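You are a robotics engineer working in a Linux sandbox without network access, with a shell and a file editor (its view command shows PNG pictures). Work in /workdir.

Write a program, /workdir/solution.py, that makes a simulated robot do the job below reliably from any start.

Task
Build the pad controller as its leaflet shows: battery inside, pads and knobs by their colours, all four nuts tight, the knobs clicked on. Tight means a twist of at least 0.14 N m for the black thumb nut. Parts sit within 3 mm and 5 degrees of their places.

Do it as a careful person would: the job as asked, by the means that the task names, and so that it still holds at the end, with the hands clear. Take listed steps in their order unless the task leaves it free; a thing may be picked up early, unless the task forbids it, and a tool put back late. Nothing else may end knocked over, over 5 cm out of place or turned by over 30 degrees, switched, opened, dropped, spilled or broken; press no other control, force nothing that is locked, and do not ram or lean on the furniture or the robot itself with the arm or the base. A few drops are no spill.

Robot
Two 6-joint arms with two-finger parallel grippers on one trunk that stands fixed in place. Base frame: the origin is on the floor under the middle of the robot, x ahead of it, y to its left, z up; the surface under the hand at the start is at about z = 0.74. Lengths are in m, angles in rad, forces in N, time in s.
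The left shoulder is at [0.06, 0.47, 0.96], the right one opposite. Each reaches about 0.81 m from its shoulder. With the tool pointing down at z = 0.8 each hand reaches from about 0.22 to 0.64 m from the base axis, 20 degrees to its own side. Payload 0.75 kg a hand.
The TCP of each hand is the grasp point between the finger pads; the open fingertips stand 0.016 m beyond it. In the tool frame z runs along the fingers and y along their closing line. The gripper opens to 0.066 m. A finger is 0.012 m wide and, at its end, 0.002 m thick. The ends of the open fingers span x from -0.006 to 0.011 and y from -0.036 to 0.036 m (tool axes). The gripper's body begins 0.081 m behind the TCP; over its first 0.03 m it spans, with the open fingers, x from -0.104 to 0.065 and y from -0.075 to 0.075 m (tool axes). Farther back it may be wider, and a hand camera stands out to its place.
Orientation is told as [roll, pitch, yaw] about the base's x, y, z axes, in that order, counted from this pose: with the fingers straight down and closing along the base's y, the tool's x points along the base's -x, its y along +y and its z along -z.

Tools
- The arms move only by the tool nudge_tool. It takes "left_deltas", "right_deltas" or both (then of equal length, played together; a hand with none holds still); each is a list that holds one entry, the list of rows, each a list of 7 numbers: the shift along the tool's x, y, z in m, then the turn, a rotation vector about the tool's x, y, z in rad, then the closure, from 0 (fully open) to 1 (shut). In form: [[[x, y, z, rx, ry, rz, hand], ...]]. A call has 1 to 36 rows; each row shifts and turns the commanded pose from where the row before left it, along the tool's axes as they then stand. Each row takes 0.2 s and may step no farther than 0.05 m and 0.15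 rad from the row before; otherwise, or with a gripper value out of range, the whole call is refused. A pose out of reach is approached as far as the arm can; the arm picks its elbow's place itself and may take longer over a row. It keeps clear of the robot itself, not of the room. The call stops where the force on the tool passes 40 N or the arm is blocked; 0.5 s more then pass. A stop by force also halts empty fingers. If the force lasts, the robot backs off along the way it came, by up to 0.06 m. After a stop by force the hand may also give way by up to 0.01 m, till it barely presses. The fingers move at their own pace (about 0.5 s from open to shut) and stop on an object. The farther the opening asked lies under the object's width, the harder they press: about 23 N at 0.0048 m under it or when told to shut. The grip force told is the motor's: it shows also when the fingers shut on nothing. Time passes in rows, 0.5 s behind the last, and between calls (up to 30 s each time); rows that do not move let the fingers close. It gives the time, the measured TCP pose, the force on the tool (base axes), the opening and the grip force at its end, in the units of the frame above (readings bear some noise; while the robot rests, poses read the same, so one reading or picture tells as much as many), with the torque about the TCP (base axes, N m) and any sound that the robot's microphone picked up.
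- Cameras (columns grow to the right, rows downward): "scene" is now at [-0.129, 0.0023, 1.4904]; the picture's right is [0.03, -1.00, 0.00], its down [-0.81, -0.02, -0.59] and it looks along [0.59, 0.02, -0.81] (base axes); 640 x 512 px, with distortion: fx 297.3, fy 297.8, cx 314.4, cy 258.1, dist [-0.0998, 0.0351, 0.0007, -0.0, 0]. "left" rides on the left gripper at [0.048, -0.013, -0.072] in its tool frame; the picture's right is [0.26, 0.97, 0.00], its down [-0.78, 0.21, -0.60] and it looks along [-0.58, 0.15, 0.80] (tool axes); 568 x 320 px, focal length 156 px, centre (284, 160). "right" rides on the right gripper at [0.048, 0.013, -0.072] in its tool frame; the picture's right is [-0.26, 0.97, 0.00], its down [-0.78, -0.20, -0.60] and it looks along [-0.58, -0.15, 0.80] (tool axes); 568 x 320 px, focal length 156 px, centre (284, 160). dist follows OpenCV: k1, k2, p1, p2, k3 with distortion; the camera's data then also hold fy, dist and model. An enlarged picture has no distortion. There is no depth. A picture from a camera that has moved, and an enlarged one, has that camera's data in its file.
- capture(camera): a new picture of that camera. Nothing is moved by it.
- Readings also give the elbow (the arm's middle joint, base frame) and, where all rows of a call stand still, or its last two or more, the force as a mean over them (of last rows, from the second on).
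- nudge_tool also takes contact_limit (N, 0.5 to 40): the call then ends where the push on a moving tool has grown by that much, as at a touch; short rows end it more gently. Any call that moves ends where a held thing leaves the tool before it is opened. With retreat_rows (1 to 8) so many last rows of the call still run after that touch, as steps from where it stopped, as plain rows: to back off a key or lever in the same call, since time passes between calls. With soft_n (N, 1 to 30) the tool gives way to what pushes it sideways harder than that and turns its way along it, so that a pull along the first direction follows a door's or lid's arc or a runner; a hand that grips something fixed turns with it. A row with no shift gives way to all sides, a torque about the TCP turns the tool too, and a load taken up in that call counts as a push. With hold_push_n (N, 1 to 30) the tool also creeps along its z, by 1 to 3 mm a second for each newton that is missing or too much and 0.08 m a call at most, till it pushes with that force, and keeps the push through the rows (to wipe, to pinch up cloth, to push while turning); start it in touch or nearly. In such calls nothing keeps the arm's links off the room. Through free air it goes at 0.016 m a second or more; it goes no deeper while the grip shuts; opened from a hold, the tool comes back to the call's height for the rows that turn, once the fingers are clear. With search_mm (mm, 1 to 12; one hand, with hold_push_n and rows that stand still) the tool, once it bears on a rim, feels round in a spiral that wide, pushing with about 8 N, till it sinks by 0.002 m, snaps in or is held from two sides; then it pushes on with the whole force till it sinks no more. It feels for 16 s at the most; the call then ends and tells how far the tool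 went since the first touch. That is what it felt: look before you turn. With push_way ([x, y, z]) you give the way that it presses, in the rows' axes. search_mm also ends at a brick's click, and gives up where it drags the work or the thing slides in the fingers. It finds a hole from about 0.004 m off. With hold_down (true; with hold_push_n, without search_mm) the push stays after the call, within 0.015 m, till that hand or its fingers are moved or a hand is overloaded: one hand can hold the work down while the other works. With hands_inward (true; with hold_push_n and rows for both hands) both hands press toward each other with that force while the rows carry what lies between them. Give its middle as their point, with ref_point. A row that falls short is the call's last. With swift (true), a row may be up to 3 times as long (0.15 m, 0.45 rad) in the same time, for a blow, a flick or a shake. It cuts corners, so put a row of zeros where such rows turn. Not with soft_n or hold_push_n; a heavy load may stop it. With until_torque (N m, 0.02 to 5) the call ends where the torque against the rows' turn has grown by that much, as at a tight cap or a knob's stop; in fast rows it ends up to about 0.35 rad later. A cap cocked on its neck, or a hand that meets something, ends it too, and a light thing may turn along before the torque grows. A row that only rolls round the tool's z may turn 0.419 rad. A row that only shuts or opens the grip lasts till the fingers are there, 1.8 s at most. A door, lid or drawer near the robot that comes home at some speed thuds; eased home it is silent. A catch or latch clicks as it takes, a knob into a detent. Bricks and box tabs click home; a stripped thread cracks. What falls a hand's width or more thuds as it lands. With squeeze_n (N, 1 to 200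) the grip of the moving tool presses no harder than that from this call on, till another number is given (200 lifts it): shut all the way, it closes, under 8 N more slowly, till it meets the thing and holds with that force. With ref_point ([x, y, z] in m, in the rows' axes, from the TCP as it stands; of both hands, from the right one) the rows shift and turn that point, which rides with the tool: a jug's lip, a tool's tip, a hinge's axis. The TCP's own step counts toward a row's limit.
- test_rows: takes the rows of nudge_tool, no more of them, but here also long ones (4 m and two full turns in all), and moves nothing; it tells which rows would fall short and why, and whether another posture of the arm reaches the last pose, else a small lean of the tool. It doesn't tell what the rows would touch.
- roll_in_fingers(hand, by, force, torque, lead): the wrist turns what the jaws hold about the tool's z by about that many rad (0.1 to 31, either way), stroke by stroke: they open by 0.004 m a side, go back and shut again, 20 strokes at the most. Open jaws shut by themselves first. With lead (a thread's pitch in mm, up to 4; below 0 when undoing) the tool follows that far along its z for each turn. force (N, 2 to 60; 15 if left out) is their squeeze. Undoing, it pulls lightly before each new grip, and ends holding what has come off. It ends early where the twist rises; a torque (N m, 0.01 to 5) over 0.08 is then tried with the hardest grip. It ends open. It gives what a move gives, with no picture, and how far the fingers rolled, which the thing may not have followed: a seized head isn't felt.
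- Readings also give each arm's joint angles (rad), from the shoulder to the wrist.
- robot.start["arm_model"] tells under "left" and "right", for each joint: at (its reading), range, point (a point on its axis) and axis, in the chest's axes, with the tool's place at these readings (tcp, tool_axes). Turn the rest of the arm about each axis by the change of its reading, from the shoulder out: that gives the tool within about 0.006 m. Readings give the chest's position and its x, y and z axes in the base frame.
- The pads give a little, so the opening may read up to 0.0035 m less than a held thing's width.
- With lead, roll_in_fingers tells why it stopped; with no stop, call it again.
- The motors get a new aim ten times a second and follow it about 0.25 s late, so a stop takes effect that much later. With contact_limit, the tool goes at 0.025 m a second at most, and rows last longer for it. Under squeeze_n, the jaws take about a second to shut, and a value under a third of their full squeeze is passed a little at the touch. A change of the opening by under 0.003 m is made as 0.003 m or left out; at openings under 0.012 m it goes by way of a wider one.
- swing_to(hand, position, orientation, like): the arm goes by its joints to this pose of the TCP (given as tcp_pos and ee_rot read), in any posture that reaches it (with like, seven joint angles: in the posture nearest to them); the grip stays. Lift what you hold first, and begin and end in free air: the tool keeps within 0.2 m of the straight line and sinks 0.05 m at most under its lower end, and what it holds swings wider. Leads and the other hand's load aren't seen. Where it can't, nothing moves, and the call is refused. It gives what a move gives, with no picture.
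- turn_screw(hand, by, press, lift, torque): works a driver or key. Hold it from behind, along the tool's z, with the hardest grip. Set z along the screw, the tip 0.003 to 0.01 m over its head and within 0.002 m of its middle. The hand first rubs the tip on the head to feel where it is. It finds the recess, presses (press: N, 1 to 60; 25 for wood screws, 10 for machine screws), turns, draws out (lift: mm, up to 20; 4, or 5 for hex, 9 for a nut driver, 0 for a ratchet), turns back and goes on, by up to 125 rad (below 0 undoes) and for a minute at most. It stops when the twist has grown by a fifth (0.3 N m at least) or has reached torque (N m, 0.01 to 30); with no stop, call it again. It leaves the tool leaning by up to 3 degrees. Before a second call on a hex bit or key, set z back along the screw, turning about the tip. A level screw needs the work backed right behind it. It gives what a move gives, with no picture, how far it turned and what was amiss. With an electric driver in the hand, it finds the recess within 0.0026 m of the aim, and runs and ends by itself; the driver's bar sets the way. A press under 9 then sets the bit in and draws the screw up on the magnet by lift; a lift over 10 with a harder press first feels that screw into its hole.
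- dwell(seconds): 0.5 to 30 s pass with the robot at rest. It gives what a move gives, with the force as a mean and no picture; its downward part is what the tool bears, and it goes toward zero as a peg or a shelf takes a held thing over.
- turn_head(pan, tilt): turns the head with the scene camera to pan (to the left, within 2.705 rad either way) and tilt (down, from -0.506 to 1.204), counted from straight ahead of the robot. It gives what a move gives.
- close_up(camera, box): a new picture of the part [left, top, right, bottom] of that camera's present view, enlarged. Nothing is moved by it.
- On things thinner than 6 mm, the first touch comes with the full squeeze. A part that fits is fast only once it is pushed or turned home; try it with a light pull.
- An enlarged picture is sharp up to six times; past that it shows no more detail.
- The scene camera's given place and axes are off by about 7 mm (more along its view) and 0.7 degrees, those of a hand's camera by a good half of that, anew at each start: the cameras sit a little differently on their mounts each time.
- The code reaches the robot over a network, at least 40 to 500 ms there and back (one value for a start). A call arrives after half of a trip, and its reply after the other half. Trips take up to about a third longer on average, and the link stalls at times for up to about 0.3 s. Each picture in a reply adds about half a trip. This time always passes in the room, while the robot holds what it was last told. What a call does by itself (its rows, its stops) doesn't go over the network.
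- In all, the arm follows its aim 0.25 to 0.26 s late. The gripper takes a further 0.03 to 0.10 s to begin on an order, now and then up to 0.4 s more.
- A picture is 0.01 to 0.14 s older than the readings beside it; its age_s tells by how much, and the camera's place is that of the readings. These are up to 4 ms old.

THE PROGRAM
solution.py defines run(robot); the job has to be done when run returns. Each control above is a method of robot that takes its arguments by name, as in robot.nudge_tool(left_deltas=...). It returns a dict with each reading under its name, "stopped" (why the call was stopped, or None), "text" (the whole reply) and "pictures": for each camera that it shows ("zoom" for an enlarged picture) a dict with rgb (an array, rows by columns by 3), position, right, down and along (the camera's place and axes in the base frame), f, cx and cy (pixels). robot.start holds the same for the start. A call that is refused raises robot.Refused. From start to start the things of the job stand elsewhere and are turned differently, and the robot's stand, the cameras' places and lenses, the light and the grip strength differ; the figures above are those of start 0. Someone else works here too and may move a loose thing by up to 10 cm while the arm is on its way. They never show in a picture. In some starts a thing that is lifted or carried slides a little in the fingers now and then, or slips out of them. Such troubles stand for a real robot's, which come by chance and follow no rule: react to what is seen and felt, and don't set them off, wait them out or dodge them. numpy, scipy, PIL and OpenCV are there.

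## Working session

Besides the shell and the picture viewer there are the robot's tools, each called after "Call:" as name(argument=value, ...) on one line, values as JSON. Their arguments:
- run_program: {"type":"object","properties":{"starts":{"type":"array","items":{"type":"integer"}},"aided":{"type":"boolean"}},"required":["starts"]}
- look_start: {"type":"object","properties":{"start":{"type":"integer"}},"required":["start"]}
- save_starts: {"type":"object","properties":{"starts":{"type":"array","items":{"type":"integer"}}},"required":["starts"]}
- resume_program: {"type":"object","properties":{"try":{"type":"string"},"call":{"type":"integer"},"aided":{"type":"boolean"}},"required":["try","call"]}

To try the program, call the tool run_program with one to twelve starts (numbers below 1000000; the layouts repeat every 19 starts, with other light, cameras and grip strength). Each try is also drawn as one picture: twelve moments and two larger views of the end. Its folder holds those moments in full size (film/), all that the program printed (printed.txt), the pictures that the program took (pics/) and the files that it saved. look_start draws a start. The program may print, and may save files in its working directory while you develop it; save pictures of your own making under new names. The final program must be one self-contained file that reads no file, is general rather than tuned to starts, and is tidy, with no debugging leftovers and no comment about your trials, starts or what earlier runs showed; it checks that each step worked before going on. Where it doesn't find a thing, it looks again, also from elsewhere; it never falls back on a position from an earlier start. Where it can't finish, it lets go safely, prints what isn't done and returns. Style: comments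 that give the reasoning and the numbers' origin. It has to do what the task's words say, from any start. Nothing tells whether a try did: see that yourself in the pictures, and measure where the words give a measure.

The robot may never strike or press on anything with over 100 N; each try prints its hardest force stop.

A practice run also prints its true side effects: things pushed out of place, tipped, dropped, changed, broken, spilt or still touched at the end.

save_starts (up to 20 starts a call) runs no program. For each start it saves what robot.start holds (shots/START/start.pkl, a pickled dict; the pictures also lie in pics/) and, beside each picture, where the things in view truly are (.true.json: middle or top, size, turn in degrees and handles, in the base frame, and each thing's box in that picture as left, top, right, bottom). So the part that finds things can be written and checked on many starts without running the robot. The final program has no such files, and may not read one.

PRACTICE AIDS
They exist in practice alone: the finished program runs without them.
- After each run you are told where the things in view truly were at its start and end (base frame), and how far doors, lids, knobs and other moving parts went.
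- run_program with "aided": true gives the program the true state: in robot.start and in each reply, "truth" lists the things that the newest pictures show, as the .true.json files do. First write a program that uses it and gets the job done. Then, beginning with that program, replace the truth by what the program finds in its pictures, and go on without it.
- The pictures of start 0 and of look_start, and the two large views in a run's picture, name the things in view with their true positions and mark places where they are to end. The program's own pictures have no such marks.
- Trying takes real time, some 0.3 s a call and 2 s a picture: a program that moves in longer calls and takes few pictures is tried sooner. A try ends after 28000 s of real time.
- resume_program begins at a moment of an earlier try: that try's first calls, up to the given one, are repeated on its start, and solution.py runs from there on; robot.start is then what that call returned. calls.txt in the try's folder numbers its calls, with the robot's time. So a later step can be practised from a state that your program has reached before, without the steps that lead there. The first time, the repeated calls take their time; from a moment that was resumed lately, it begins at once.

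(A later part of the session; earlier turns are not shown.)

```bash
cd /workdir && ls runs | tail -8 && wc -l dev/src/* && cat dev/exp/shove.py
```

```text
035_start102
036_start102
037_start117
037_start120
037_start121
037_start122
037_start123
037_start124
   121 dev/src/10_geometry.py
   133 dev/src/20_shapes.py
   149 dev/src/30_parts.py
   258 dev/src/40_fit.py
   207 dev/src/50_finding.py
   276 dev/src/60_arm.py
   232 dev/src/70_bench.py
   263 dev/src/75_planning.py
   671 dev/src/80_job.py
  2310 total
_st2=Job.step
def _shoving(self):
    k=self.bench.slots.index(self.bench.to_do[0]) if self.bench.to_do else 20
    if not hasattr(_D,'when'):
        _D.rng=np.random.default_rng(int(abs(self.robot.start['left_tcp_pos'][1])*1e4)); _D.when={int(_D.rng.choice([3,6,10,11,12,13]))}
    if k in _D.when:
        _D.when.discard(k); case=self.bench.case
        shift=np.array([.075,-case.at[1,3],0]); _log('SHOVE',k)
        stud=min((s.at for s in self.bench.slots if s.kind is NUT),key=lambda at:self.planner.stretch((case.at@at)[:3,3]+shift).min())
        arm=self.reach_for(Part(NUT,case.at@stud),STRETCHED); self.sight(arm,case)
        goal=self.above(arm,Part(NUT,case.at@stud),5*MM,arm.rolled,TIP[0]); self.straddle(arm,goal,NIP_GAP,.02); arm.fingers_to(0)
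        arm.move(pose(at=shift)@goal,speed=.03,learn=0); self.release(arm); print('shoved at',k)
    return _st2(self)
Job.step=_shoving
```

```bash
cd /workdir && cat dev/src/80_job.py
```

```text
# ---------------------------------------------------------------------------------------------
# The job.
# ---------------------------------------------------------------------------------------------

# Where to try a part, in turn; a knob, which has least play, goes on from 0.8 mm off.
PECKS = level(np.vstack([np.zeros((2, 2)), circle(2.4)[[0, 8, 16]], circle(4.4)[[4, 12, 20, 0, 8, 16]]]), 0) * MM
TIGHT = 0.14  # N m, from the task
ROLL_FRICTION, SNUG = 0.045, 0.12  # the twist read on a free nut, and three times its scatter above that
PITCH = 1 * MM  # an M6 thread
STROKE = 5.6  # nearly all that the last joint can turn
NUT_GAP, NIP_GAP = 38 * MM, 28 * MM  # as wide as the nearest shaft and, lower down, the nearest pad allow
HOVER = 12 * MM
STRETCHED = -0.13  # what the joints can go past their narrowed ranges


class Job:
    def __init__(self, robot):
        self.robot = robot
        self.arms = [Arm(robot, side) for side in SHOULDERS]
        self.bench = Bench(robot)
        self.planner = Planner(self.bench, self.arms)
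        self.load = self.held = None  # a part in a hand, and its pose there

    # Getting about

    @staticmethod
    def rest_of(arm):
        return pose(DOWNWARD, arm.shoulder + [0.3, 0, 0.04])  # outside the head's view of the kit

    def park(self, arms):
        for arm in arms:
            if norm(arm.tool[:3, 3] - self.rest_of(arm)[:3, 3]) > 0.04 or abs(arm.rolled) > 0.3:
                self.travel(arm, self.rest_of(arm))

    def travel(self, arm, goal):
        """Up, across and down, no higher than it takes to clear what lies between."""
        points = hand_points(max(arm.gap, (1 - arm.closure) * WIDEST), 0.012)
        if self.load:
            points = np.vstack([points, footprints(self.held[None], self.load.kind)[0]])
        start = arm.tool
        tools = np.array([start] + [arm.tool_at(q) for q in arm.line(start, goal, 0.06)])
        needed = tools[:, 2, 3] + depth_in(self.bench.heights(self.load, 0.009), tools, points)
        # Parts go low, so as not to fall far if they slip. The case is all that a stretched arm can lift.
        clearance, speed = (0.022, 0.19) if not self.load else (0.022, 0.06) if self.load.kind is CASE else (0.011, 0.14)
        first, last = (raised(end, max(0, needed.max() + clearance - end[2, 3])) for end in (start, goal))
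        arm.move(first, first, last, last, goal, speed=speed)

    def approach(self, arm, goal, gap):
        self.park(other for other in self.arms if other is not arm)
        arm.open_to(gap)
        self.travel(arm, goal)

    # Looking

    @staticmethod
    def vantage(arm, point, distance, roll=0.0, lean=0, side=0):
        """A tool pose that shows a point to the hand's camera, drawn back and leaning as far as it must."""
        outward = unit((point - arm.shoulder) * [1, 1, 0])
        facing = rot_z(np.arctan2(outward[1], outward[0]))
        for more in range(0, 26, 2):
            turn = facing @ rot_y(-(lean + more) * DEG) @ rot_x(side * DEG) @ rot_z(roll) @ DOWNWARD
            tool = pose(turn, point - turn @ [0.02, 0, distance] - outward * more * 5 * MM)
            if arm.room(tool) > 0.05:
                return tool
        return None

    def look_at(self, point, distance):
        """Bring the nearer hand's camera over a point. Gives that arm, or None if it is too far."""
        arm = self.arms[self.planner.stretch(point).argmin()]
        tool = self.vantage(arm, point, distance)
        if tool is None:
            return None
        self.approach(arm, tool, 0 if arm.closure == 1 else WIDEST)
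        return arm

    def calibrate(self, arm):
        """Look at the own fingers, then at the nearest sheet with the wrist turned all ways."""
        for roll in (0, 0.8, 0.8, -2.4, -0.8):  # each roll gives another light and background
            arm.roll(roll)
            if arm.learn_fingers():
                break
        else:
            raise Trouble(f"the {arm.side} hand's camera didn't find its fingers")
        sheets = [part for part in self.bench.loose if part.kind.large] or [self.bench.case]
        part = min(sheets, key=lambda part: norm(part.middle - arm.shoulder))
        learnt = 0
        for turn in ((0, 10, 0), (1.2, 0, 15), (2.4, 20, -10), (0.3, 30, -10), (-1.2, 0, -15), (-2.4, 15, 10),
                     (-0.3, -10, 10)):
            tool = self.vantage(arm, part.middle, 0.1 if learnt else 0.14, *turn)
            if tool is not None:
                self.approach(arm, tool, WIDEST)
                learnt += arm.learn_joints(part.shape, part.at)
        if learnt < 3:
            raise Trouble(f"the {arm.side} hand's camera didn't find the {part.kind}")

    def look_round(self):
        self.park(self.arms)
        self.bench.survey()
        if self.bench.case.lost:
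            self.hunt(CASE)
            self.bench.survey()
        if self.bench.case.lost:
            raise Trouble('the case is not to be seen', weight=4)

    def lookouts(self, kind):
        """Views, with what is in their way: close-ups by the head, then the hands' from behind the large parts."""
        bench = self.bench
        last = bench.last_seen.get(kind, bench.case.middle)
        tiles = [np.array([x, y, TABLE]) for y in (-0.11, 0.11, -0.33, 0.33) for x in (0.35, 0.55)]
        tiles.sort(key=lambda point: norm(point - last))
        for point in [] if kind.large else [last, *tiles]:
            self.park(self.arms)
            yield bench.view([point], 0.115), bench.covers()
        behind = [part.middle + [0.1, y, 0] for part in bench.parts if part.kind.large and not part.lost
                  for y in (-0.06, 0.06)]
        for point in tiles if kind.large else behind + tiles:
            arm = self.look_at(point, 0.25 if kind.large else 0.15)
            if arm:
                seen = arm.view(framed([point], 0.2 if kind.large else 0.11)), [arm.cover, *bench.covers()]
                self.park([arm])
                yield seen

    def sightings(self, kind):
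        """What looks like such a part. The likeliest spots of all views come first: the green board has many poor ones."""
        bench, later = self.bench, []
        for view, covers in self.lookouts(kind):
            if kind.large:
                found = bench.find_large(Plan([view]), kind)
                yield found and Part(kind, found.at)
            else:
                spots = bench.likely_spots(view, covers, kind.colour)
                later.append(map(functools.partial(bench.identify, view, covers, kind), spots))
                yield from itertools.islice(later[-1], 4)
        yield from itertools.chain(*later[:3])

    def hunt(self, kind):
        """Look for a missing part more closely, and from elsewhere."""
        part = next((part for part in self.sightings(kind) if part and (kind.large or self.confirm(part))), None)
        if part and kind is CASE:
            self.bench.case.at = part.at
        elif part:
            self.bench.loose.append(part)

    def confirm(self, part):
        """So free a search can match chance edges; those don't show as well from a second place."""
        arm = self.look_at(part.middle, 0.06)
        with contextlib.suppress(Trouble):
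            if arm:
                self.sight(arm, part)
                return part.support > 0.78 and self.bench.is_new(part)
        return False

    def covers(self, arm, but=None):
        near = [part for part in self.bench.parts if part is not but and part is not self.load
                and norm(part.middle - arm.tool[:3, 3]) < 0.08 + part.kind.size[0]]
        carried = [(self.load.shape, arm.tool @ self.held, MM)] if self.load and but is not self.load else []
        return [arm.cover, *carried, *((part.shape, part.at, MM) for part in near)]

    def view_of(self, arm, kind, at):
        return arm.view(apply(arm.tool, WIDE_FRAME) if kind.large else framed(apply(at, kind.corners), 0.012))

    def sight(self, arm, part):
        """Measure with the hand's camera where a resting part is."""
        kind, guess = part.kind, part.at
        flat = abs(guess[2, 3] - TABLE) < 0.005 and tilt_of(guess) < 4 * DEG and kind not in (BOARD, PLATE)
        if flat:
            guess = upright(*guess[:2, 3], TABLE, yaw_of(guess))
        rise, tilt = (0.5, 0.2) if flat or kind.large else (3, 4)  # the head can't tell these of a small part
        noise = spread([3, 3, rise], [tilt, tilt, 0 if kind.round else 1.5 if kind.large else 4])
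        found = fit(self.view_of(arm, kind, guess), part.shape, guess, noise + arm.errors.doubt(arm.eye, guess),
                    self.covers(arm, part), 4000)
        part.lost = found.support < (0.58 if kind.large else 0.68)
        if part.lost:
            raise Trouble(f'the {part.kind} is not where it was')
        part.at, part.support = found.tempered, found.support

    def sight_load(self, arm):
        """Measure how the part sits in the fingers: as before, unless a slide explains the picture better."""
        kind, guess = self.load.kind, arm.tool @ self.held
        view, to_part, best = self.view_of(arm, kind, guess), adjoint(inverse(self.held) @ pose(at=TIP)), Fit(guess)
        for doubt in (spread([0.8, 0.2, 0.3], [0.4, 0.5, 0.5]), spread([2, 0.3, 2], [1.5, 4, 1.5]),
                      spread([4, 0.5, 4], [4, 12, 4])):
            found = fit(view, self.load.shape, guess, to_part @ doubt @ to_part.T, [arm.cover], 6000)
            if found.beats(best):
                best = found
            if best.support > 0.88:
                break
        if best.support < 0.58:
            raise Trouble(f'the {kind} is not in the fingers as it should be')
        self.load.at = best.tempered
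        self.held = inverse(arm.tool) @ best.tempered

    def check_unmoved(self, arm, part):
        """A sheet in the hand leaves too little in sight to measure the case, but enough to miss it."""
        found = fit(self.view_of(arm, part.kind, part.at), part.shape, part.at, spread(1.5, 0.4), self.covers(arm, part))
        part.lost = found.length > 0.15 and found.support < 0.3
        if part.lost:
            raise Trouble(f'the {part.kind} has been moved')

    def is_seated(self, arm, part, home):
        """Look whether a part sits at `home`. If it sits askew, note how."""
        kind = part.kind
        view, covers = self.view_of(arm, kind, home), self.covers(arm, part)[:1 if kind.large else None]
        if kind.large:
            doubts = spread([2, 2, 1], [0.4, 0.4, 1.5]), spread([3, 3, 6], [3, 3, 2])
        elif kind.round:
            doubts = spread([0.8, 0.8, 2], [0.5, 0.5, 0]), spread(3, [6, 6, 0])
        else:
            doubts = spread([0.8, 0.8, 0.5], [0.3, 0.3, 1.5]), spread(3, 6)
        found = fit(view, kind.shape, home, doubts[0], covers, 4000)
        if found.support < 0.88:
            askew = fit(view, kind.shape, raised(home, 0.004), doubts[1], covers, 8000)
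            found = askew if askew.beats(found) else found
        part.lost = found.support < 0.65
        if part.lost:
            raise Trouble(f'the {kind} is not at its place')
        part.at = found.tempered
        miss = apply(inverse(home) @ part.at, kind.corners) - kind.corners
        if kind.round:  # beside its pin it would be 9 mm off, and on the pin's tip 6 mm higher
            return norm(miss[:, :2].mean(0)) < 5 * MM and miss[:, 2].mean() < 3 * MM
        low = miss[:, 2].max() < (5 if kind is BATTERY else 2.5) * MM  # the battery is yet to be felt
        return low and (kind.large or norm(miss[:4, :2].mean(0)) < 2.5 * MM)

    # Taking and putting

    @staticmethod
    def grip(arm, part, width):
        arm.fingers_to(0)
        if not -4 * MM < arm.gap - width < 3 * MM or arm.gap < MM:
            raise Trouble(f'the fingers closed to {arm.gap / MM:.0f} mm on the {part.kind}')

    def pick(self, part, move):
        arm, grip = move.arm, move.grip
        part.at = move.start
        self.approach(arm, raised(part.at @ grip.tool, 0.04), WIDEST if part.kind.large else grip.width + 0.02)
        self.sight(arm, part)
        goal = part.at @ grip.tool
        arm.open_to(max(0.013, grip.width + 2 * PICK_SPARE))
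        arm.settle(raised(goal, 0.022 if part.kind is CASE else 0.016), 1.8 * MM)
        arm.settle(raised(goal, 0.004), 1.2 * MM)
        arm.move(goal, learn=0)
        for _ in range(2):  # fingers that stop short would close over the thin plate
            short = arm.tool[2, 3] - goal[2, 3]
            if MM < short < 5 * MM:
                arm.move(raised(arm.tool_at(arm.aim), -0.7 * short), learn=0)
        self.grip(arm, part, grip.width)
        self.load, self.held = part, inverse(arm.tool) @ part.at
        if part.at[2, 3] < STAND_TOP + 7 * MM:  # not in the case
            part.origin = part.at
        self.held[1, 3] -= apply(self.held @ grip.tool, TIP)[1]  # the fingers centre it
        rested = part.corners
        for lift in np.arange(0.02, 0.07, 0.012):  # how far a part droops shows only once it hangs free
            arm.move(raised(goal, lift), speed=0.06)
            self.sight_load(arm)
            if (part.corners - rested)[:, 2].min() > 6 * MM:
                break

    @staticmethod
    def lower(arm, goal):
        """Feel down to just under the goal, or till the tool lags; tells how far over the goal it is."""
        height = arm.tool_at(arm.aim)[2, 3] - goal[2, 3]
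        while True:
            height = max(height - 2.5 * MM, -2 * MM)
            arm.move(raised(goal, height), learn=0)
            over = arm.tool[2, 3] - goal[2, 3]
            if over - height > 3 * MM or height <= -2 * MM:
                return over

    def seat(self, arm, slot, goal):
        """Lower the part, and tell whether it went in."""
        corners, low = apply(self.held, slot.kind.corners[:4]), raised(goal, slot.let_go)
        arm.settle(raised(goal, slot.entry + 0.003), 0.8 * MM, corners, least=3)
        over = self.lower(arm, low)
        for _ in range(2):
            if over > slot.enough:  # on a bevel it slides in once it is eased
                arm.move(raised(low, over + 3 * MM), learn=0)
                over = self.lower(arm, low)
        if over > (slot.entry - slot.let_go + slot.enough) / 2:
            return False
        if slot.kind.round:  # if it has given way in the fingers instead, it would fall off its pin
            self.sight_load(arm)
        return norm((apply(self.held, slot.kind.corners[:4]) - corners).mean(0)) < 3 * MM

    def release(self, arm, spare=RELEASE_SPARE):
        """Stop pressing, open a little and go straight up."""
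        if self.load:
            self.load.at, self.load = arm.tool @ self.held, None
        arm.relax()
        arm.fingers_to(max(0.013, arm.gap + 2 * spare + 2 * MM))
        self.withdraw(arm)

    @staticmethod
    def withdraw(arm):
        arm.move(raised(arm.tool, 0.02), raised(arm.tool, 0.04), speed=0.06)
        arm.fingers_to(WIDEST)

    def tool_for(self, arm, at):
        goal = at @ inverse(self.held)
< truncated lines 301-354 >
        arm.open_to(gap)
        arm.settle(raised(goal, height), 1.2 * MM)
        arm.settle(goal, 1.2 * MM)

    def reach_for(self, part, least):
        """Get a hand upright over a round part: the one that is there, unless it has less room than `least`."""
        rooms = {arm: arm.room(self.above(arm, part, 0.02, 0)) for arm in self.arms}
        for arm in self.arms:
            if rooms[arm] > least and norm(arm.tool[:3, 3] - part.middle) < 0.07:
                return arm
        arm = max(rooms, key=rooms.get)
        if rooms[arm] < STRETCHED:
            raise Trouble(f'the {part.kind} is out of reach')
        self.approach(arm, self.above(arm, part, 0.04, 0), WIDEST)
        return arm

    def gauge(self, arm, slot, part):
        """Look how high a nut or knob on its pin still is over its seat."""
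        self.sight(arm, self.bench.case)
        home = self.bench.case.at @ slot.at
        guess = raised(home, np.clip(part.at[2, 3] - home[2, 3], 0, slot.entry))
        found = fit(self.view_of(arm, part.kind, guess), part.shape, guess, spread([0.5, 0.5, 3], [1, 1, 0]),
                    [arm.cover], 4000)
        if found.support < 0.6:
            self.bench.fill(slot, None)
            raise Trouble(f'the {part.kind} has come off')
        part.at = found.tempered
        return part.at[2, 3] - home[2, 3]

    def run_down(self, arm, slot, nut):
        """Turn the nut stroke by stroke until it is felt to bear on the plate.

        Fingers that slip round a seated nut roll it out of their grip, so its last millimetre goes
        in short steps, with a look at the twist after each.
        """
        for _ in range(12):
            arm.roll(-STROKE / 2 - arm.rolled)
            height = self.gauge(arm, slot, nut)
            depth = max(4 * MM, (PAD_TOP + 2.5 - PLATE_TOP) * MM - height)  # the fingers sweep over a pad
            goal = self.above(arm, nut, depth, -STROKE / 2)
            arm.open_to(NUT_GAP)
            if arm.tool[2, 3] > goal[2, 3] + 0.015:
                arm.settle(raised(goal, 0.014), 1.5 * MM)
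            arm.settle(goal, 0.9 * MM)
            self.grip(arm, nut, NUT.size[0])
            arm.move(raised(arm.tool_at(arm.aim), -PITCH), learn=0)
            arm.roll(np.clip((height - 1.2 * MM) / PITCH * 2 * np.pi, 0.25, STROKE))
            while arm.torque[2] < SNUG and arm.rolled < STROKE / 2 - 0.2:
                arm.roll(0.28)
            snug = arm.torque[2] >= SNUG
            arm.relax()
            arm.fingers_to(NUT_GAP)
            if snug:
                return
        raise Trouble("the nut doesn't run down")

    def nip(self, arm, slot, nut):
        """Take the nut in the fingers' middle, twist till they slip, and tell the twist that it bore."""
        arm.roll(min(0, STROKE / 2 - 0.7 - arm.rolled))
        if self.gauge(arm, slot, nut) > 2 * MM:
            return 0.0
        arm.fingers_to(NIP_GAP)
        arm.settle(self.above(arm, nut, 5 * MM, arm.rolled, 3 * MM), 0.9 * MM)
        self.grip(arm, nut, NUT.size[0])
        twists = []
        # 0.6 rad takes the fingers over a rib of the knurl, where they hold best.
        while len(twists) < 6 and max(twists, default=0) < 2.2 * TIGHT:
            arm.roll(0.1)
            twists.append(arm.torque[2] - ROLL_FRICTION)
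        arm.relax()
        arm.fingers_to(NIP_GAP)
        return np.mean(sorted(twists)[-2:])

    def tighten(self, slot):
        nut = Part(NUT, raised(self.bench.case.at @ slot.at, slot.let_go / 2))
        arm = self.reach_for(nut, STRETCHED)
        twist = 0.0
        # A reading is good to 0.025 N m; a weak grip that can't show a wide margin gets several goes.
        for margin in (0.05, 0.045, 0.035, 0.025, 0.015):
            if twist < SNUG - ROLL_FRICTION:
                self.run_down(arm, slot, nut)
            twist = self.nip(arm, slot, nut)
            if twist > TIGHT + margin:
                return self.withdraw(arm)
        raise Trouble(f'the nut bore only {twist:.2f} N m')

    def touch(self, arm, top):
        """Come down on a part with shut fingers, and tell how far over `top` they met it."""
        arm.fingers_to(0)
        arm.settle(raised(top, 0.007), 1.2 * MM, least=2)
        if self.lower(arm, raised(top, -0.008)) < MM:
            raise Trouble('the fingers missed what they were to press')
        return arm.tool[2, 3] - top[2, 3]

    def bed_in(self, slot):
        """Feel whether the battery's terminals have caught on the bay's wall; if so, stroke it off."""
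        case = self.bench.case
        move = self.planner.next_move(Part(BATTERY, case.at @ slot.at), case.at @ slot.at, True)[0]
        arm, top = move.arm, raised(slot.at @ move.grip.tool, 11 * MM)  # the grip reaches so far down its sides
        self.approach(arm, raised(case.at @ top, 0.03), WIDEST)
        self.sight(arm, case)
        start, end = (case.at @ pose(at=(x * MM, 0, 0)) @ top for x in (-13, -7))
        for _ in range(4):
            if self.touch(arm, start) < 1.8 * MM:  # caught, it is twice as high
                arm.relax()
                return self.withdraw(arm)
            arm.move(raised(end, -2 * MM), speed=0.01, learn=0)
            arm.move(raised(end, 0.008), speed=0.06)
        raise Trouble("the battery doesn't go right in")

    def click(self, slot):
        """Press the knob home with shut fingers: it may take 25 N, and a grip slides at 19."""
        knob = Part(slot.kind, raised(self.bench.case.at @ slot.at, slot.let_go / 2))
        arm = self.reach_for(knob, 0.25)  # a straight arm pushes askew
        self.gauge(arm, slot, knob)
        top, snaps = self.above(arm, knob, knob.kind.size[2], arm.rolled, TIP[0]), arm.snaps
        self.touch(arm, top)
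        # The joints' friction takes up to a third of each push, and the robot stops at a reading of 40 N.
        with contextlib.suppress(Trouble):
            touch = arm.joints
            for force in (10, 16, 21, 25, 29, 33, 37, 41, 45):
                if arm.snaps == snaps and norm(arm.force) < 34 and norm((arm.tool - top)[:2, 3]) < 4.5 * MM:
                    arm.push(force, touch)
        arm.relax()
        self.withdraw(arm)
        if arm.snaps == snaps and not self.holds_fast(arm, slot, knob):
            raise Trouble(f"the {knob.kind} didn't click")

    def holds_fast(self, arm, slot, knob):
        """Try a knob with a light pull: one that has clicked takes the case along."""
        goal = self.above(arm, knob, 8 * MM, arm.rolled, TIP[0])
        self.straddle(arm, goal, knob.kind.size[0] + 6 * MM, 0.013)
        self.grip(arm, knob, knob.kind.size[0])
        before = self.gauge(arm, slot, knob)
        arm.move(raised(goal, 0.005), learn=0)
        after = self.gauge(arm, slot, knob)
        arm.move(goal, learn=0)
        self.release(arm)
        return after - before < MM

    # The steps

    def put_aside(self, part, case_at, reserved):
        """Take a small part to a free spot from which it can later go to its slot."""
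        slot = next(slot for slot in self.bench.slots if slot.kind is part.kind.proper and slot.filled is None)
        move = self.planner.by_way_of(part, case_at @ slot.at, False, reserved)
        if not move:
            raise Trouble(f'there is no room to put the {part.kind} aside')
        self.pick(part, move)
        self.set_down(move.arm, move.goal)

    def make_room(self, places, case_at):
        """Put aside the small parts that lie where large ones are to go."""
        for part in list(self.bench.loose):
            if not part.kind.large and in_the_way(np.array(places), part).any():
                self.put_aside(part, case_at, places)

    def bring(self, part, goal=None, slot=None):
        """Take a part to a pose on the bench, or into a slot."""
        case = self.bench.case
        for _ in range(4):
            goal = case.at @ slot.at if slot else goal
            move, last = self.planner.next_move(part, goal, slot is not None)
            in_case = inverse(case.at) @ move.goal
            for other in self.planner.under_fingers(part, move):
                self.put_aside(other, goal if part is case else case.at, [move.goal, goal])
            if last and slot and part.kind.large:  # measure the case before the sheet hides it
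                self.approach(move.arm, raised(move.goal @ move.grip.tool, slot.entry + 2 * HOVER), WIDEST)
                self.sight(move.arm, case)
            elif part.kind.large:
                self.make_room([move.goal, goal, SHADOW @ goal], case.at if slot else goal)
            self.pick(part, move)
            if last and slot:
                self.mount(move.arm, slot, in_case)
            else:
                self.set_down(move.arm, move.goal)
            if last and (not slot or slot.filled is not None):
                return
        raise Trouble(f'the {part.kind} gets no nearer to its place')

    def part_for(self, slot):
        """The loose part to put in a slot, stood up first if need be."""
        bench = self.bench

        def place(other):
            return (bench.case.at @ other.at)[:3, 3]

        for _ in range(6):
            if slot.kind in bench.missing():  # even if there is another: it may lie in the case, in the way
                self.hunt(slot.kind)
            parts = sorted((part for part in bench.loose if part.kind.proper is slot.kind), key=lambda part: part.at[1, 3])
            if not parts:
                raise Trouble(f'no {slot.kind} is to be seen', weight=6)
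            # Places and parts are paired from right to left, so that few have to change hands.
            rank = sum(place(other)[1] < place(slot)[1] for other in bench.slots
                       if other.kind is slot.kind and other.filled is None)
            part = min(filter(bench.is_on_case, parts), key=lambda part: norm(part.middle - place(slot)),
                       default=parts[min(rank, len(parts) - 1)])
            if part.kind is slot.kind:
                return part
            self.bring(part, self.planner.tipping_place(part))
            self.look_round()
        raise Trouble(f"the {slot.kind} won't stand up")

    def fill(self, slot):
        part = self.part_for(slot)
        if norm((part.at - self.bench.case.at @ slot.at)[:2, 3]) < 7 * MM:  # it may be in already
            self.check_in(self.look_at(part.middle, 0.06), part, slot, slot.at)
        if slot.filled is None:
            self.bring(part, slot=slot)

    def tow_case(self):
        """With the board in, the walls can't be gripped: pull the case by a stud to where one hand reaches it all."""
        case = self.bench.case
        shift = np.append([0.37, np.copysign(0.125, case.at[1, 3])] - case.at[:2, 3], 0)
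        way = [pose(at=share * shift) @ case.at for share in (0.5, 1, 1.2)]
        self.make_room(way, way[1])
        stud = max((slot.at for slot in self.bench.slots if slot.kind is NUT),
                   key=lambda at: (case.at @ at)[:3, 3] @ shift)
        arm = self.reach_for(Part(NUT, case.at @ stud), STRETCHED)
        self.sight(arm, case)
        goal = self.above(arm, Part(NUT, case.at @ stud), 5 * MM, arm.rolled, TIP[0])
        self.straddle(arm, goal, NIP_GAP, 0.02)
        arm.fingers_to(0)
        arm.move(pose(at=shift) @ goal, speed=0.03, learn=0)
        self.release(arm)

    def place_case(self):
        """See to it that the case stands level, with all that is left to do on it in reach."""
        case = self.bench.case
        for _ in range(5):
            askew = tilt_of(case.at) > 3 * DEG  # then it has come down on a small part
            if not askew and np.isfinite(self.planner.awkwardness(case.at[None], 0.007)[0]):
                return
            if BOARD in dict(self.bench.layers):
                self.tow_case()
            elif askew:
                move = self.planner.by_way_of(case, self.planner.working_place(), False, [case.at])
                self.bring(case, move.goal if move else case.origin)
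            else:
                self.bring(case, self.planner.working_place())
            self.look_round()
        raise Trouble("the case won't stand level within reach")

    def step(self):
        """Do the leaflet's first step that isn't done."""
        self.place_case()
        if not self.bench.to_do:
            return
        slot, snaps = self.bench.to_do[0], [arm.snaps for arm in self.arms]
        if slot.filled is None:
            self.fill(slot)
        if slot.kind is BATTERY:
            self.bed_in(slot)
        elif slot.kind is NUT:
            self.tighten(slot)
        elif slot.kind.round and snaps == [arm.snaps for arm in self.arms]:  # some click as they are put on
            self.click(slot)
        slot.done = True
        if all(other.kind.name != slot.kind.name for other in self.bench.to_do):
            self.look_round()

    def let_go(self):
        """Get both hands clear, with whatever they carry put down, and look round."""
        for arm in self.arms:
            gripping = arm.closure == 1 and arm.gap > MM
            if arm.closure == 1 and not gripping and self.load:
                self.load.at, self.load.lost, self.load = arm.tool @ self.held, True, None
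            if gripping and self.load:
                arm.move(raised(arm.tool, 0.03), speed=0.06)
                if self.bench.case.lost:  # it may now stand where the load came from
                    with contextlib.suppress(Trouble):
                        self.look_round()
                self.set_down(arm, self.planner.place_for_load(arm, self.load, self.held))
            elif gripping:
                self.release(arm)
            elif arm.tool[2, 3] < TABLE + 0.1:
                self.withdraw(arm)
        self.look_round()

    def persist(self, action, *arguments):
        """Do something; after trouble, let go, look again and retry. Tells whether it got done."""
        setbacks = 0
        while setbacks < 12:
            try:
                if setbacks:
                    self.let_go()
                action(*arguments)
                return True
            except (Trouble, self.robot.Refused) as trouble:
                print(f'Trouble: {trouble}.')
                setbacks += getattr(trouble, 'weight', 1)
        return False

    def begin(self):
        for arm in self.arms:
            arm.move(self.rest_of(arm))
        self.look_round()

    def prepare(self):
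        return self.persist(self.begin) and all(self.persist(self.calibrate, arm) for arm in self.arms)

    def build(self):
        for _ in range(2 * len(self.bench.slots)):  # a later look may find that a step has come undone
            if not self.bench.to_do or not self.persist(self.step):
                return


def run(robot):
    job = Job(robot)
    if job.prepare():
        job.build()
    if job.bench.to_do:
        job.persist(job.let_go)
        print('Not done:', ', '.join(str(slot.kind) for slot in job.bench.to_do))
    else:
        print('The pad controller is built.')
```

```bash
cd /workdir && sed -n 298,358p dev/src/80_job.py
```

```text
    def tool_for(self, arm, at):
        goal = at @ inverse(self.held)
        if arm.room(goal) < STRETCHED:
            raise Trouble(f'the {self.load.kind} sits so in the fingers that its place is out of reach')
        return goal

    def set_down(self, arm, at):
        part = self.load
        self.travel(arm, raised(self.tool_for(arm, at), 0.012))
        with contextlib.suppress(Trouble):  # however it sits in the fingers, it can be put down by feel
            self.sight_load(arm)
        goal = self.tool_for(arm, at)
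        arm.settle(raised(goal, 0.004), 2 * MM)
        self.lower(arm, goal)
        self.release(arm, PICK_SPARE)
        part.at, part.lost = at, tilt_of(at) > 40 * DEG  # then it has fallen over
        if not part.lost:
            self.sight(arm, part)

    def mount(self, arm, slot, at):
        """`at` is the slot's pose in the case, in the variant that suits the grip."""
        case, kind, part = self.bench.case, slot.kind, self.load
        for spot in PECKS:
            self.travel(arm, raised(self.tool_for(arm, case.at @ at), slot.entry + HOVER))
            (self.check_unmoved if kind.large else self.sight)(arm, case)
            self.sight_load(arm)
            if self.seat(arm, slot, pose(at=spot) @ self.tool_for(arm, case.at @ at)):
                self.release(arm)
                return self.check_in(arm, part, slot, at)
        raise Trouble(f"the {kind} doesn't go in")

    def check_in(self, arm, part, slot, at):
        """Note the part as being in its slot if it is seen to sit there."""
        case, kind = self.bench.case, slot.kind
        if not kind.large:
            self.sight(arm, case)
        if self.is_seated(arm, part, raised(case.at @ at, slot.let_go * kind.round)):
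            self.bench.loose.remove(part)
            self.bench.fill(slot, at)
            if kind.large:
                case.at = part.at @ inverse(at)

    # Fastening

    @staticmethod
    def above(arm, part, height, roll, offset=0.0):
        """The upright tool at a given roll, with its fingertips `height` over a round part's underside.

        The part is on the roll axis, or by `offset` nearer the middle of the fingers.
        """
        q = arm.joints_for(pose(DOWNWARD, part.at[:3, 3] + (height + TIP[2]) * UP))
        q[5] = arm.sign * roll
        return arm.tool_at(q) @ pose(at=(-offset, 0, 0))

    @staticmethod
    def straddle(arm, goal, gap, height):
        arm.open_to(gap)
        arm.settle(raised(goal, height), 1.2 * MM)
        arm.settle(goal, 1.2 * MM)
```

```bash
cd /workdir && cat dev/src/70_bench.py
```

```text
# ---------------------------------------------------------------------------------------------
# What is where, as the head camera sees it. The head stays still, so its frame is the world's.
# ---------------------------------------------------------------------------------------------

class Slot:
    """A part's place in the case, with heights (mm) of its underside.

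    It sits at `z`, first meets something at `entry` and is taken down by hand to `let_go`, or to
    no more than `enough` over that.
    """

    def __init__(self, kind, spot, z, entry, let_go, enough):
        self.kind, self.enough = kind, enough * MM
        self.entry, self.let_go = (entry - z) * MM, (let_go - z) * MM
        self.at = pose(at=np.array([*spot, z]) * MM)
        self.filled = None  # the pose in the case of the part that was seen to sit here
        self.done = False  # a nut has also to be tight, and a knob to have clicked


def leaflet():
    """The steps in their order.

    The battery goes a little toward its plain end, so that its terminals clear the bay's wall. Pads
    slide down their domes alone. The plate drops the last bit: the pads leave the fingers no room.
    """
    return ([Slot(BATTERY, (0.6, 0), FLOOR_TOP, BAY_TOP, FLOOR_TOP, 3),
             Slot(BOARD, (0, 0), POST_TOP, STUD_TOP, POST_TOP, 3)]
            + [Slot(PADS[colour], spot, BOARD_TOP, BOARD_TOP + 6, BOARD_TOP, 3)
               for colour, spot in zip(PAD_COLOURS, SWITCHES)]
            + [Slot(PLATE, (0, 0), WALL_TOP, STUD_TOP, STUD_TOP - 6, 2.5)]
            + [Slot(NUT, spot, PLATE_TOP, STUD_TOP, STUD_TOP - 6, 2) for spot in STUDS]
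            + [Slot(KNOBS[colour], spot, PLATE_TOP + 0.5, SHAFT_TOP, SHAFT_TOP - 7.5, 3.5)
               for colour, spot in zip(KNOB_COLOURS, SHAFTS)])


class Bench:
    def __init__(self, robot):
        robot.turn_head(pan=0, tilt=0.88)  # puts the kit in the middle of the picture
        self.head = Camera(robot, 'scene', robot.capture(camera='scene'))
        self.errors = Estimate(np.sqrt(np.diag(spread([6, 6, 12], 0.6))))
        self.slots = leaflet()
        self.case, self.loose = Part(CASE, upright(2, 0, TABLE)), []  # nowhere, till it is seen
        self.case.lost = True
        self.last_seen = {}  # by kind, where a part went missing
        self.ground = self.clutter = np.zeros(PLAN_SIZE, bool)

    def eye(self, errors):
        return moved(self.head.start_pose, errors)

    def view(self, points, margin=0.0):
        return self.head.view(self.eye(self.errors.value), framed(points, margin))

    @property
    def parts(self):
        return [self.case, *self.loose]

    @property
    def to_do(self):
        return [slot for slot in self.slots if not slot.done]

    @property
    def layers(self):
        """The case and what is in it, as (kind, pose in the case)."""
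        return [(CASE, pose())] + [(slot.kind, slot.filled) for slot in self.slots if slot.filled is not None]

    @property
    def small_parts(self):
        mounted = [Part(kind, self.case.at @ at) for kind, at in self.layers]
        return [part for part in self.loose + mounted if not part.kind.large]

    def missing(self):
        """The kinds of the parts that are neither in the case nor known to lie anywhere."""
        wanted = collections.Counter(slot.kind for slot in self.slots if slot.filled is None)
        return list(wanted - collections.Counter(part.kind.proper for part in self.loose))

    def fill(self, slot, at):
        """Note that a part sits at this pose in the case, or with None that it doesn't.

        The parts have some play, so the case goes by the edges of its topmost large part alone.
        """
        slot.filled, slot.done = at, False
        top = [kind for kind, _ in self.layers if kind.large][-1]
        self.case.shape = Shape(top.shape.spacing)
        for kind, where in self.layers:
            self.case.shape.add(kind.shape, where, kind is top)

    def find_large(self, plan, kind, places=()):
        """Look at the given places, then wherever the plan shows something like the part."""
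        shape, (top, offset) = kind.shape, (kind, pose())
        if kind is CASE:
            shape, (top, offset) = self.case.shape, [layer for layer in self.layers if layer[0].large][-1]
        guesses = plan.large_guesses(top, TABLE + offset[2, 3] if kind is CASE else STAND_TOP)
        for guess in itertools.chain(places, (guess @ inverse(offset) for guess in guesses)):
            tilt = 0.3 if kind is CASE else 6
            ray = np.append(unit(apply(inverse(guess), plan.eye)), np.zeros(3))
            doubt = (self.errors.doubt(self.eye, guess) + spread([3, 3, 0.5], [tilt, tilt, 3])
                     + np.outer(ray, ray) * (0.002 if kind is CASE else 0.02) ** 2)
            view = self.view(apply(guess, kind.corners), 0.012)
            at = fit(view, shape, guess, doubt, budget=5000).at
            found = fit(view, shape, plan.gold_end_first(at) if top is CASE else at, spread(1.5, 0.7))
            if found.support > 0.62:
                return found
        return None

    def level_head(self, plan):
        """The case and the plate on its stand lie level at known heights: that sets the camera right."""
        for kind, z in ((CASE, TABLE), (PLATE, STAND_TOP)):
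            found = self.find_large(plan, kind)
            if found:
                self.errors.learn(self.eye, upright(*found.at[:2, 3], z, yaw_of(found.at)), found,
                                  spread([100, 100, 0.3], [0.05, 0.05, 30]))
        for view in plan.views:
            view.at = self.eye(self.errors.value)
        return Plan(plan.views)

    def survey(self):
        plan = Plan([self.view(level(rectangle(0.64, 0.42, 0.52, y), TABLE)) for y in (0.36, -0.36, 0)])
        first = not self.ground.any()
        if first:
            plan = self.level_head(plan)
        self.last_seen.update({part.kind.proper: part.middle for part in self.loose if part.lost})
        before, self.loose = [part for part in self.loose if not part.lost], []
        for kind in (kind for kind in self.missing() if kind.large):
            found = self.find_large(plan, kind, [part.at for part in before if part.kind is kind])
            if found:
                self.loose.append(Part(kind, found.at))
        if self.case.lost or not any(map(self.is_on_case, self.loose)):
            found = self.find_large(plan, CASE, [self.case.at] if self.case.at[0, 3] < 1 else [])
            self.case.lost = not found
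            if not found:
                self.loose = before
                return
            self.case.at = found.at
        for part in plan.small_parts([kind for kind in self.missing() if not kind.large], self.parts):
            stayed = any(old.kind is part.kind and norm(old.middle - part.middle) < 6 * MM for old in before)
            if not first and not stayed and part.kind in self.missing():  # it may have fallen any way up
                part = self.identify(self.view([part.middle], 0.025), self.covers(), part.kind, part.middle) or part
            self.note(part)
        for part in before:  # what is hidden from the head is taken to be where it was last seen
            self.note(part)
        self.map_ground(plan)
        self.inspect()

    def note(self, part):
        if part.kind.proper in self.missing() and self.is_new(part):
            self.loose.append(part)

    def is_new(self, part):
        """What seems to lie on top of a part of its own colour is that part."""
        return all(norm((part.middle - other.middle) * [1, 1, other.kind.colour != part.kind.colour]) > 12 * MM
                   for other in self.small_parts)

    def is_on_case(self, part):
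        beyond = np.abs(apply(inverse(self.case.at), part.middle)[:2]) - CASE.size[:2] / 2
        return beyond.max() < part.kind.size[1] / 2 - 7 * MM

    def covers(self):
        return [(part.shape, part.at, MM) for part in self.parts]

    def inspect(self):
        """A part that the head misses in the case counts as loose there, so that a hand will have a look."""
        slots = [slot for slot in self.slots if slot.filled is not None and not slot.kind.large]
        view = self.view(self.case.corners) if slots else None
        for slot in slots:
            home = self.case.at @ slot.filled
            covers = [(kind.shape, self.case.at @ at, MM) for kind, at in self.layers if at is not slot.filled]
            covers += self.covers()[1:]
            if (Outline(view, slot.kind.shape, home, covers).length > 0.03
                    and fit(view, slot.kind.shape, home, spread(0.8, [0.5, 0.5, 2]), covers).support < 0.55):
                self.fill(slot, None)
                self.note(Part(slot.kind, home))

    def map_ground(self, plan):
        """Sort the bench into ground, which is free but for the kit's parts, and other people's things."""
        bare = plan.bare(self.parts)
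        top = paint(np.zeros(PLAN_SIZE, np.uint8), PLAN_POINTS[bare], 1) > 0
        sheets = [part for part in self.loose if part.kind.large]
        standing = [part for part in self.parts if part not in sheets]
        ground = np.uint8(bare | plan.blot(standing, 7 * MM))
        self.ground = top & (cv2.morphologyEx(ground, cv2.MORPH_CLOSE, disc(5 * MM)) > 0)
        self.clutter = top & ~self.ground & ~plan.blot(sheets, 4 * MM)

    def heights(self, without, margin):
        """The plan of how high things reach, widened by a margin."""
        floor = TABLE + 0.02 * self.clutter  # stands and piano keys are no higher
        return cv2.dilate(relief([part for part in self.parts if part is not without], floor), disc(margin))

    def likely_spots(self, view, covers, colour):
        """Where a view shows this colour, a small part's half height over the bench or the case."""
        heights = cv2.morphologyEx(relief([self.case], TABLE), cv2.MORPH_OPEN, disc(4 * MM))  # nothing stays on a pin
        spots = np.dstack([PLAN_POINTS, cv2.dilate(heights, disc(4 * MM)) + 8 * MM])[::3, ::3].reshape(-1, 3)
        eye = view.at[:3, 3]
        spots = spots[view.contains(view.project(spots)) & within_reach(spots)]
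        for shape, at, _ in covers:
            spots = spots[~shape.hides(apply(inverse(at), spots), apply(inverse(at), eye))]
        if not len(spots):
            return
        rings = level(np.vstack([circle(9)[::3] * size for size in (0.6, 1.3, 2.2, 5)]), 0) * MM
        tones = tone(view.sample(view.project(spots[:, None] + rings)))
        greyest = np.argsort(norm(tones[:, 0, 1:]))[:1 + len(spots) // 2]
        tones -= np.median(tones[greyest, 0], 0)
        dark = ramp(tones[..., 0], 0, -0.5) * ramp(norm(tones[..., 1:]), 0.35, 0.22)
        match = (dark if colour == 'black' else hue_match(tones, colour, 16)).reshape(-1, 4, 8).mean(2)
        score = (match[:, 1] > 0.3) * (1 + match @ [0.3, 0.4, 0.3, -0.7])
        known = [part.middle for part in self.small_parts if part.kind.colour == colour]
        for _ in range(60):
            for point in known:
                score[norm(cross(spots - eye, unit(point - eye))) < 13 * MM] = 0
            if not score.any():
                return
            known = [spots[score.argmax()]]
            yield known[0]

    def identify(self, view, covers, kind, spot):
        """The small part that a view shows at a spot, lying any way up and on anything, or None."""
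        rough = spot[2] > TABLE + 10 * MM
        tilt, tried, turned = 0.2 + 8 * rough, [], 0.0
        floor = spot[2] - 8 * MM if rough else TABLE
        for shift in (4, 1.5):  # the second round starts all shapes from the first one's best match
            for lying in [kind] + [other for other in TOPPLED if other.proper is kind]:
                doubt = spread([shift, shift, 0.2 + 3 * rough], [tilt, tilt, 8 * (not lying.round)])
                for yaw in np.arange(0, 360 / lying.turns, 30) * DEG:
                    guess = upright(*spot[:2], floor, turned + yaw)
                    tried.append((fit(view, lying.shape, guess, doubt, covers, 2000, min(lying.turns, 4)), lying))
            found, lying = max(tried, key=lambda pair: pair[0].merit)
            part = Part(lying, found.tempered, found.support)
            spot, turned = part.middle, yaw_of(part.at)
            if found.support < 0.62:
                return None
        return part if found.support > 0.76 and found.length > 0.042 and self.is_new(part) else None
```

```bash
cd /workdir && cat runs/037_start122/printed.txt | cut -c1-200 | head -30; grep -n -i "SHOVE\|trouble\|tow_case" runs/037_start122/trace.txt | cut -c1-200 | head -30
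```

```text
Trouble: the blue pad is not where it was.
shoved at 3
Trouble: the case is not where it was.
Trouble: the fingers closed to 0 mm on the plate.
Trouble: the case is not where it was.
Trouble: the case is not to be seen.
Trouble: the case is not to be seen.
Trouble: the case is not to be seen.
Trouble: the case is not to be seen.
Trouble: the case is not to be seen.
Trouble: the case is not to be seen.
Not done: red pad, yellow pad, plate, nut, nut, nut, nut, orange knob, black knob, purple knob, black knob, orange knob
calls 1340 pics 682 real 1675 cpu 251
114: 103    154     TROUBLE sight the blue pad is not where it was
385: 372    480 SHOVE 3
407: 394    515   TROUBLE sight the case is not where it was
439: 421    547 > tow_case 
746: 763    941   TROUBLE pick the fingers closed to 0 mm on the plate
764: 773    955 TROUBLE sight the case is not where it was
901: 870   1040     TROUBLE look_round the case is not to be seen
1037: 964   1128     TROUBLE look_round the case is not to be seen
1173:1058   1215     TROUBLE look_round the case is not to be seen
1309:1152   1304     TROUBLE look_round the case is not to be seen
1445:1246   1389     TROUBLE look_round the case is not to be seen
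1581:1340   1475     TROUBLE look_round the case is not to be seen
```

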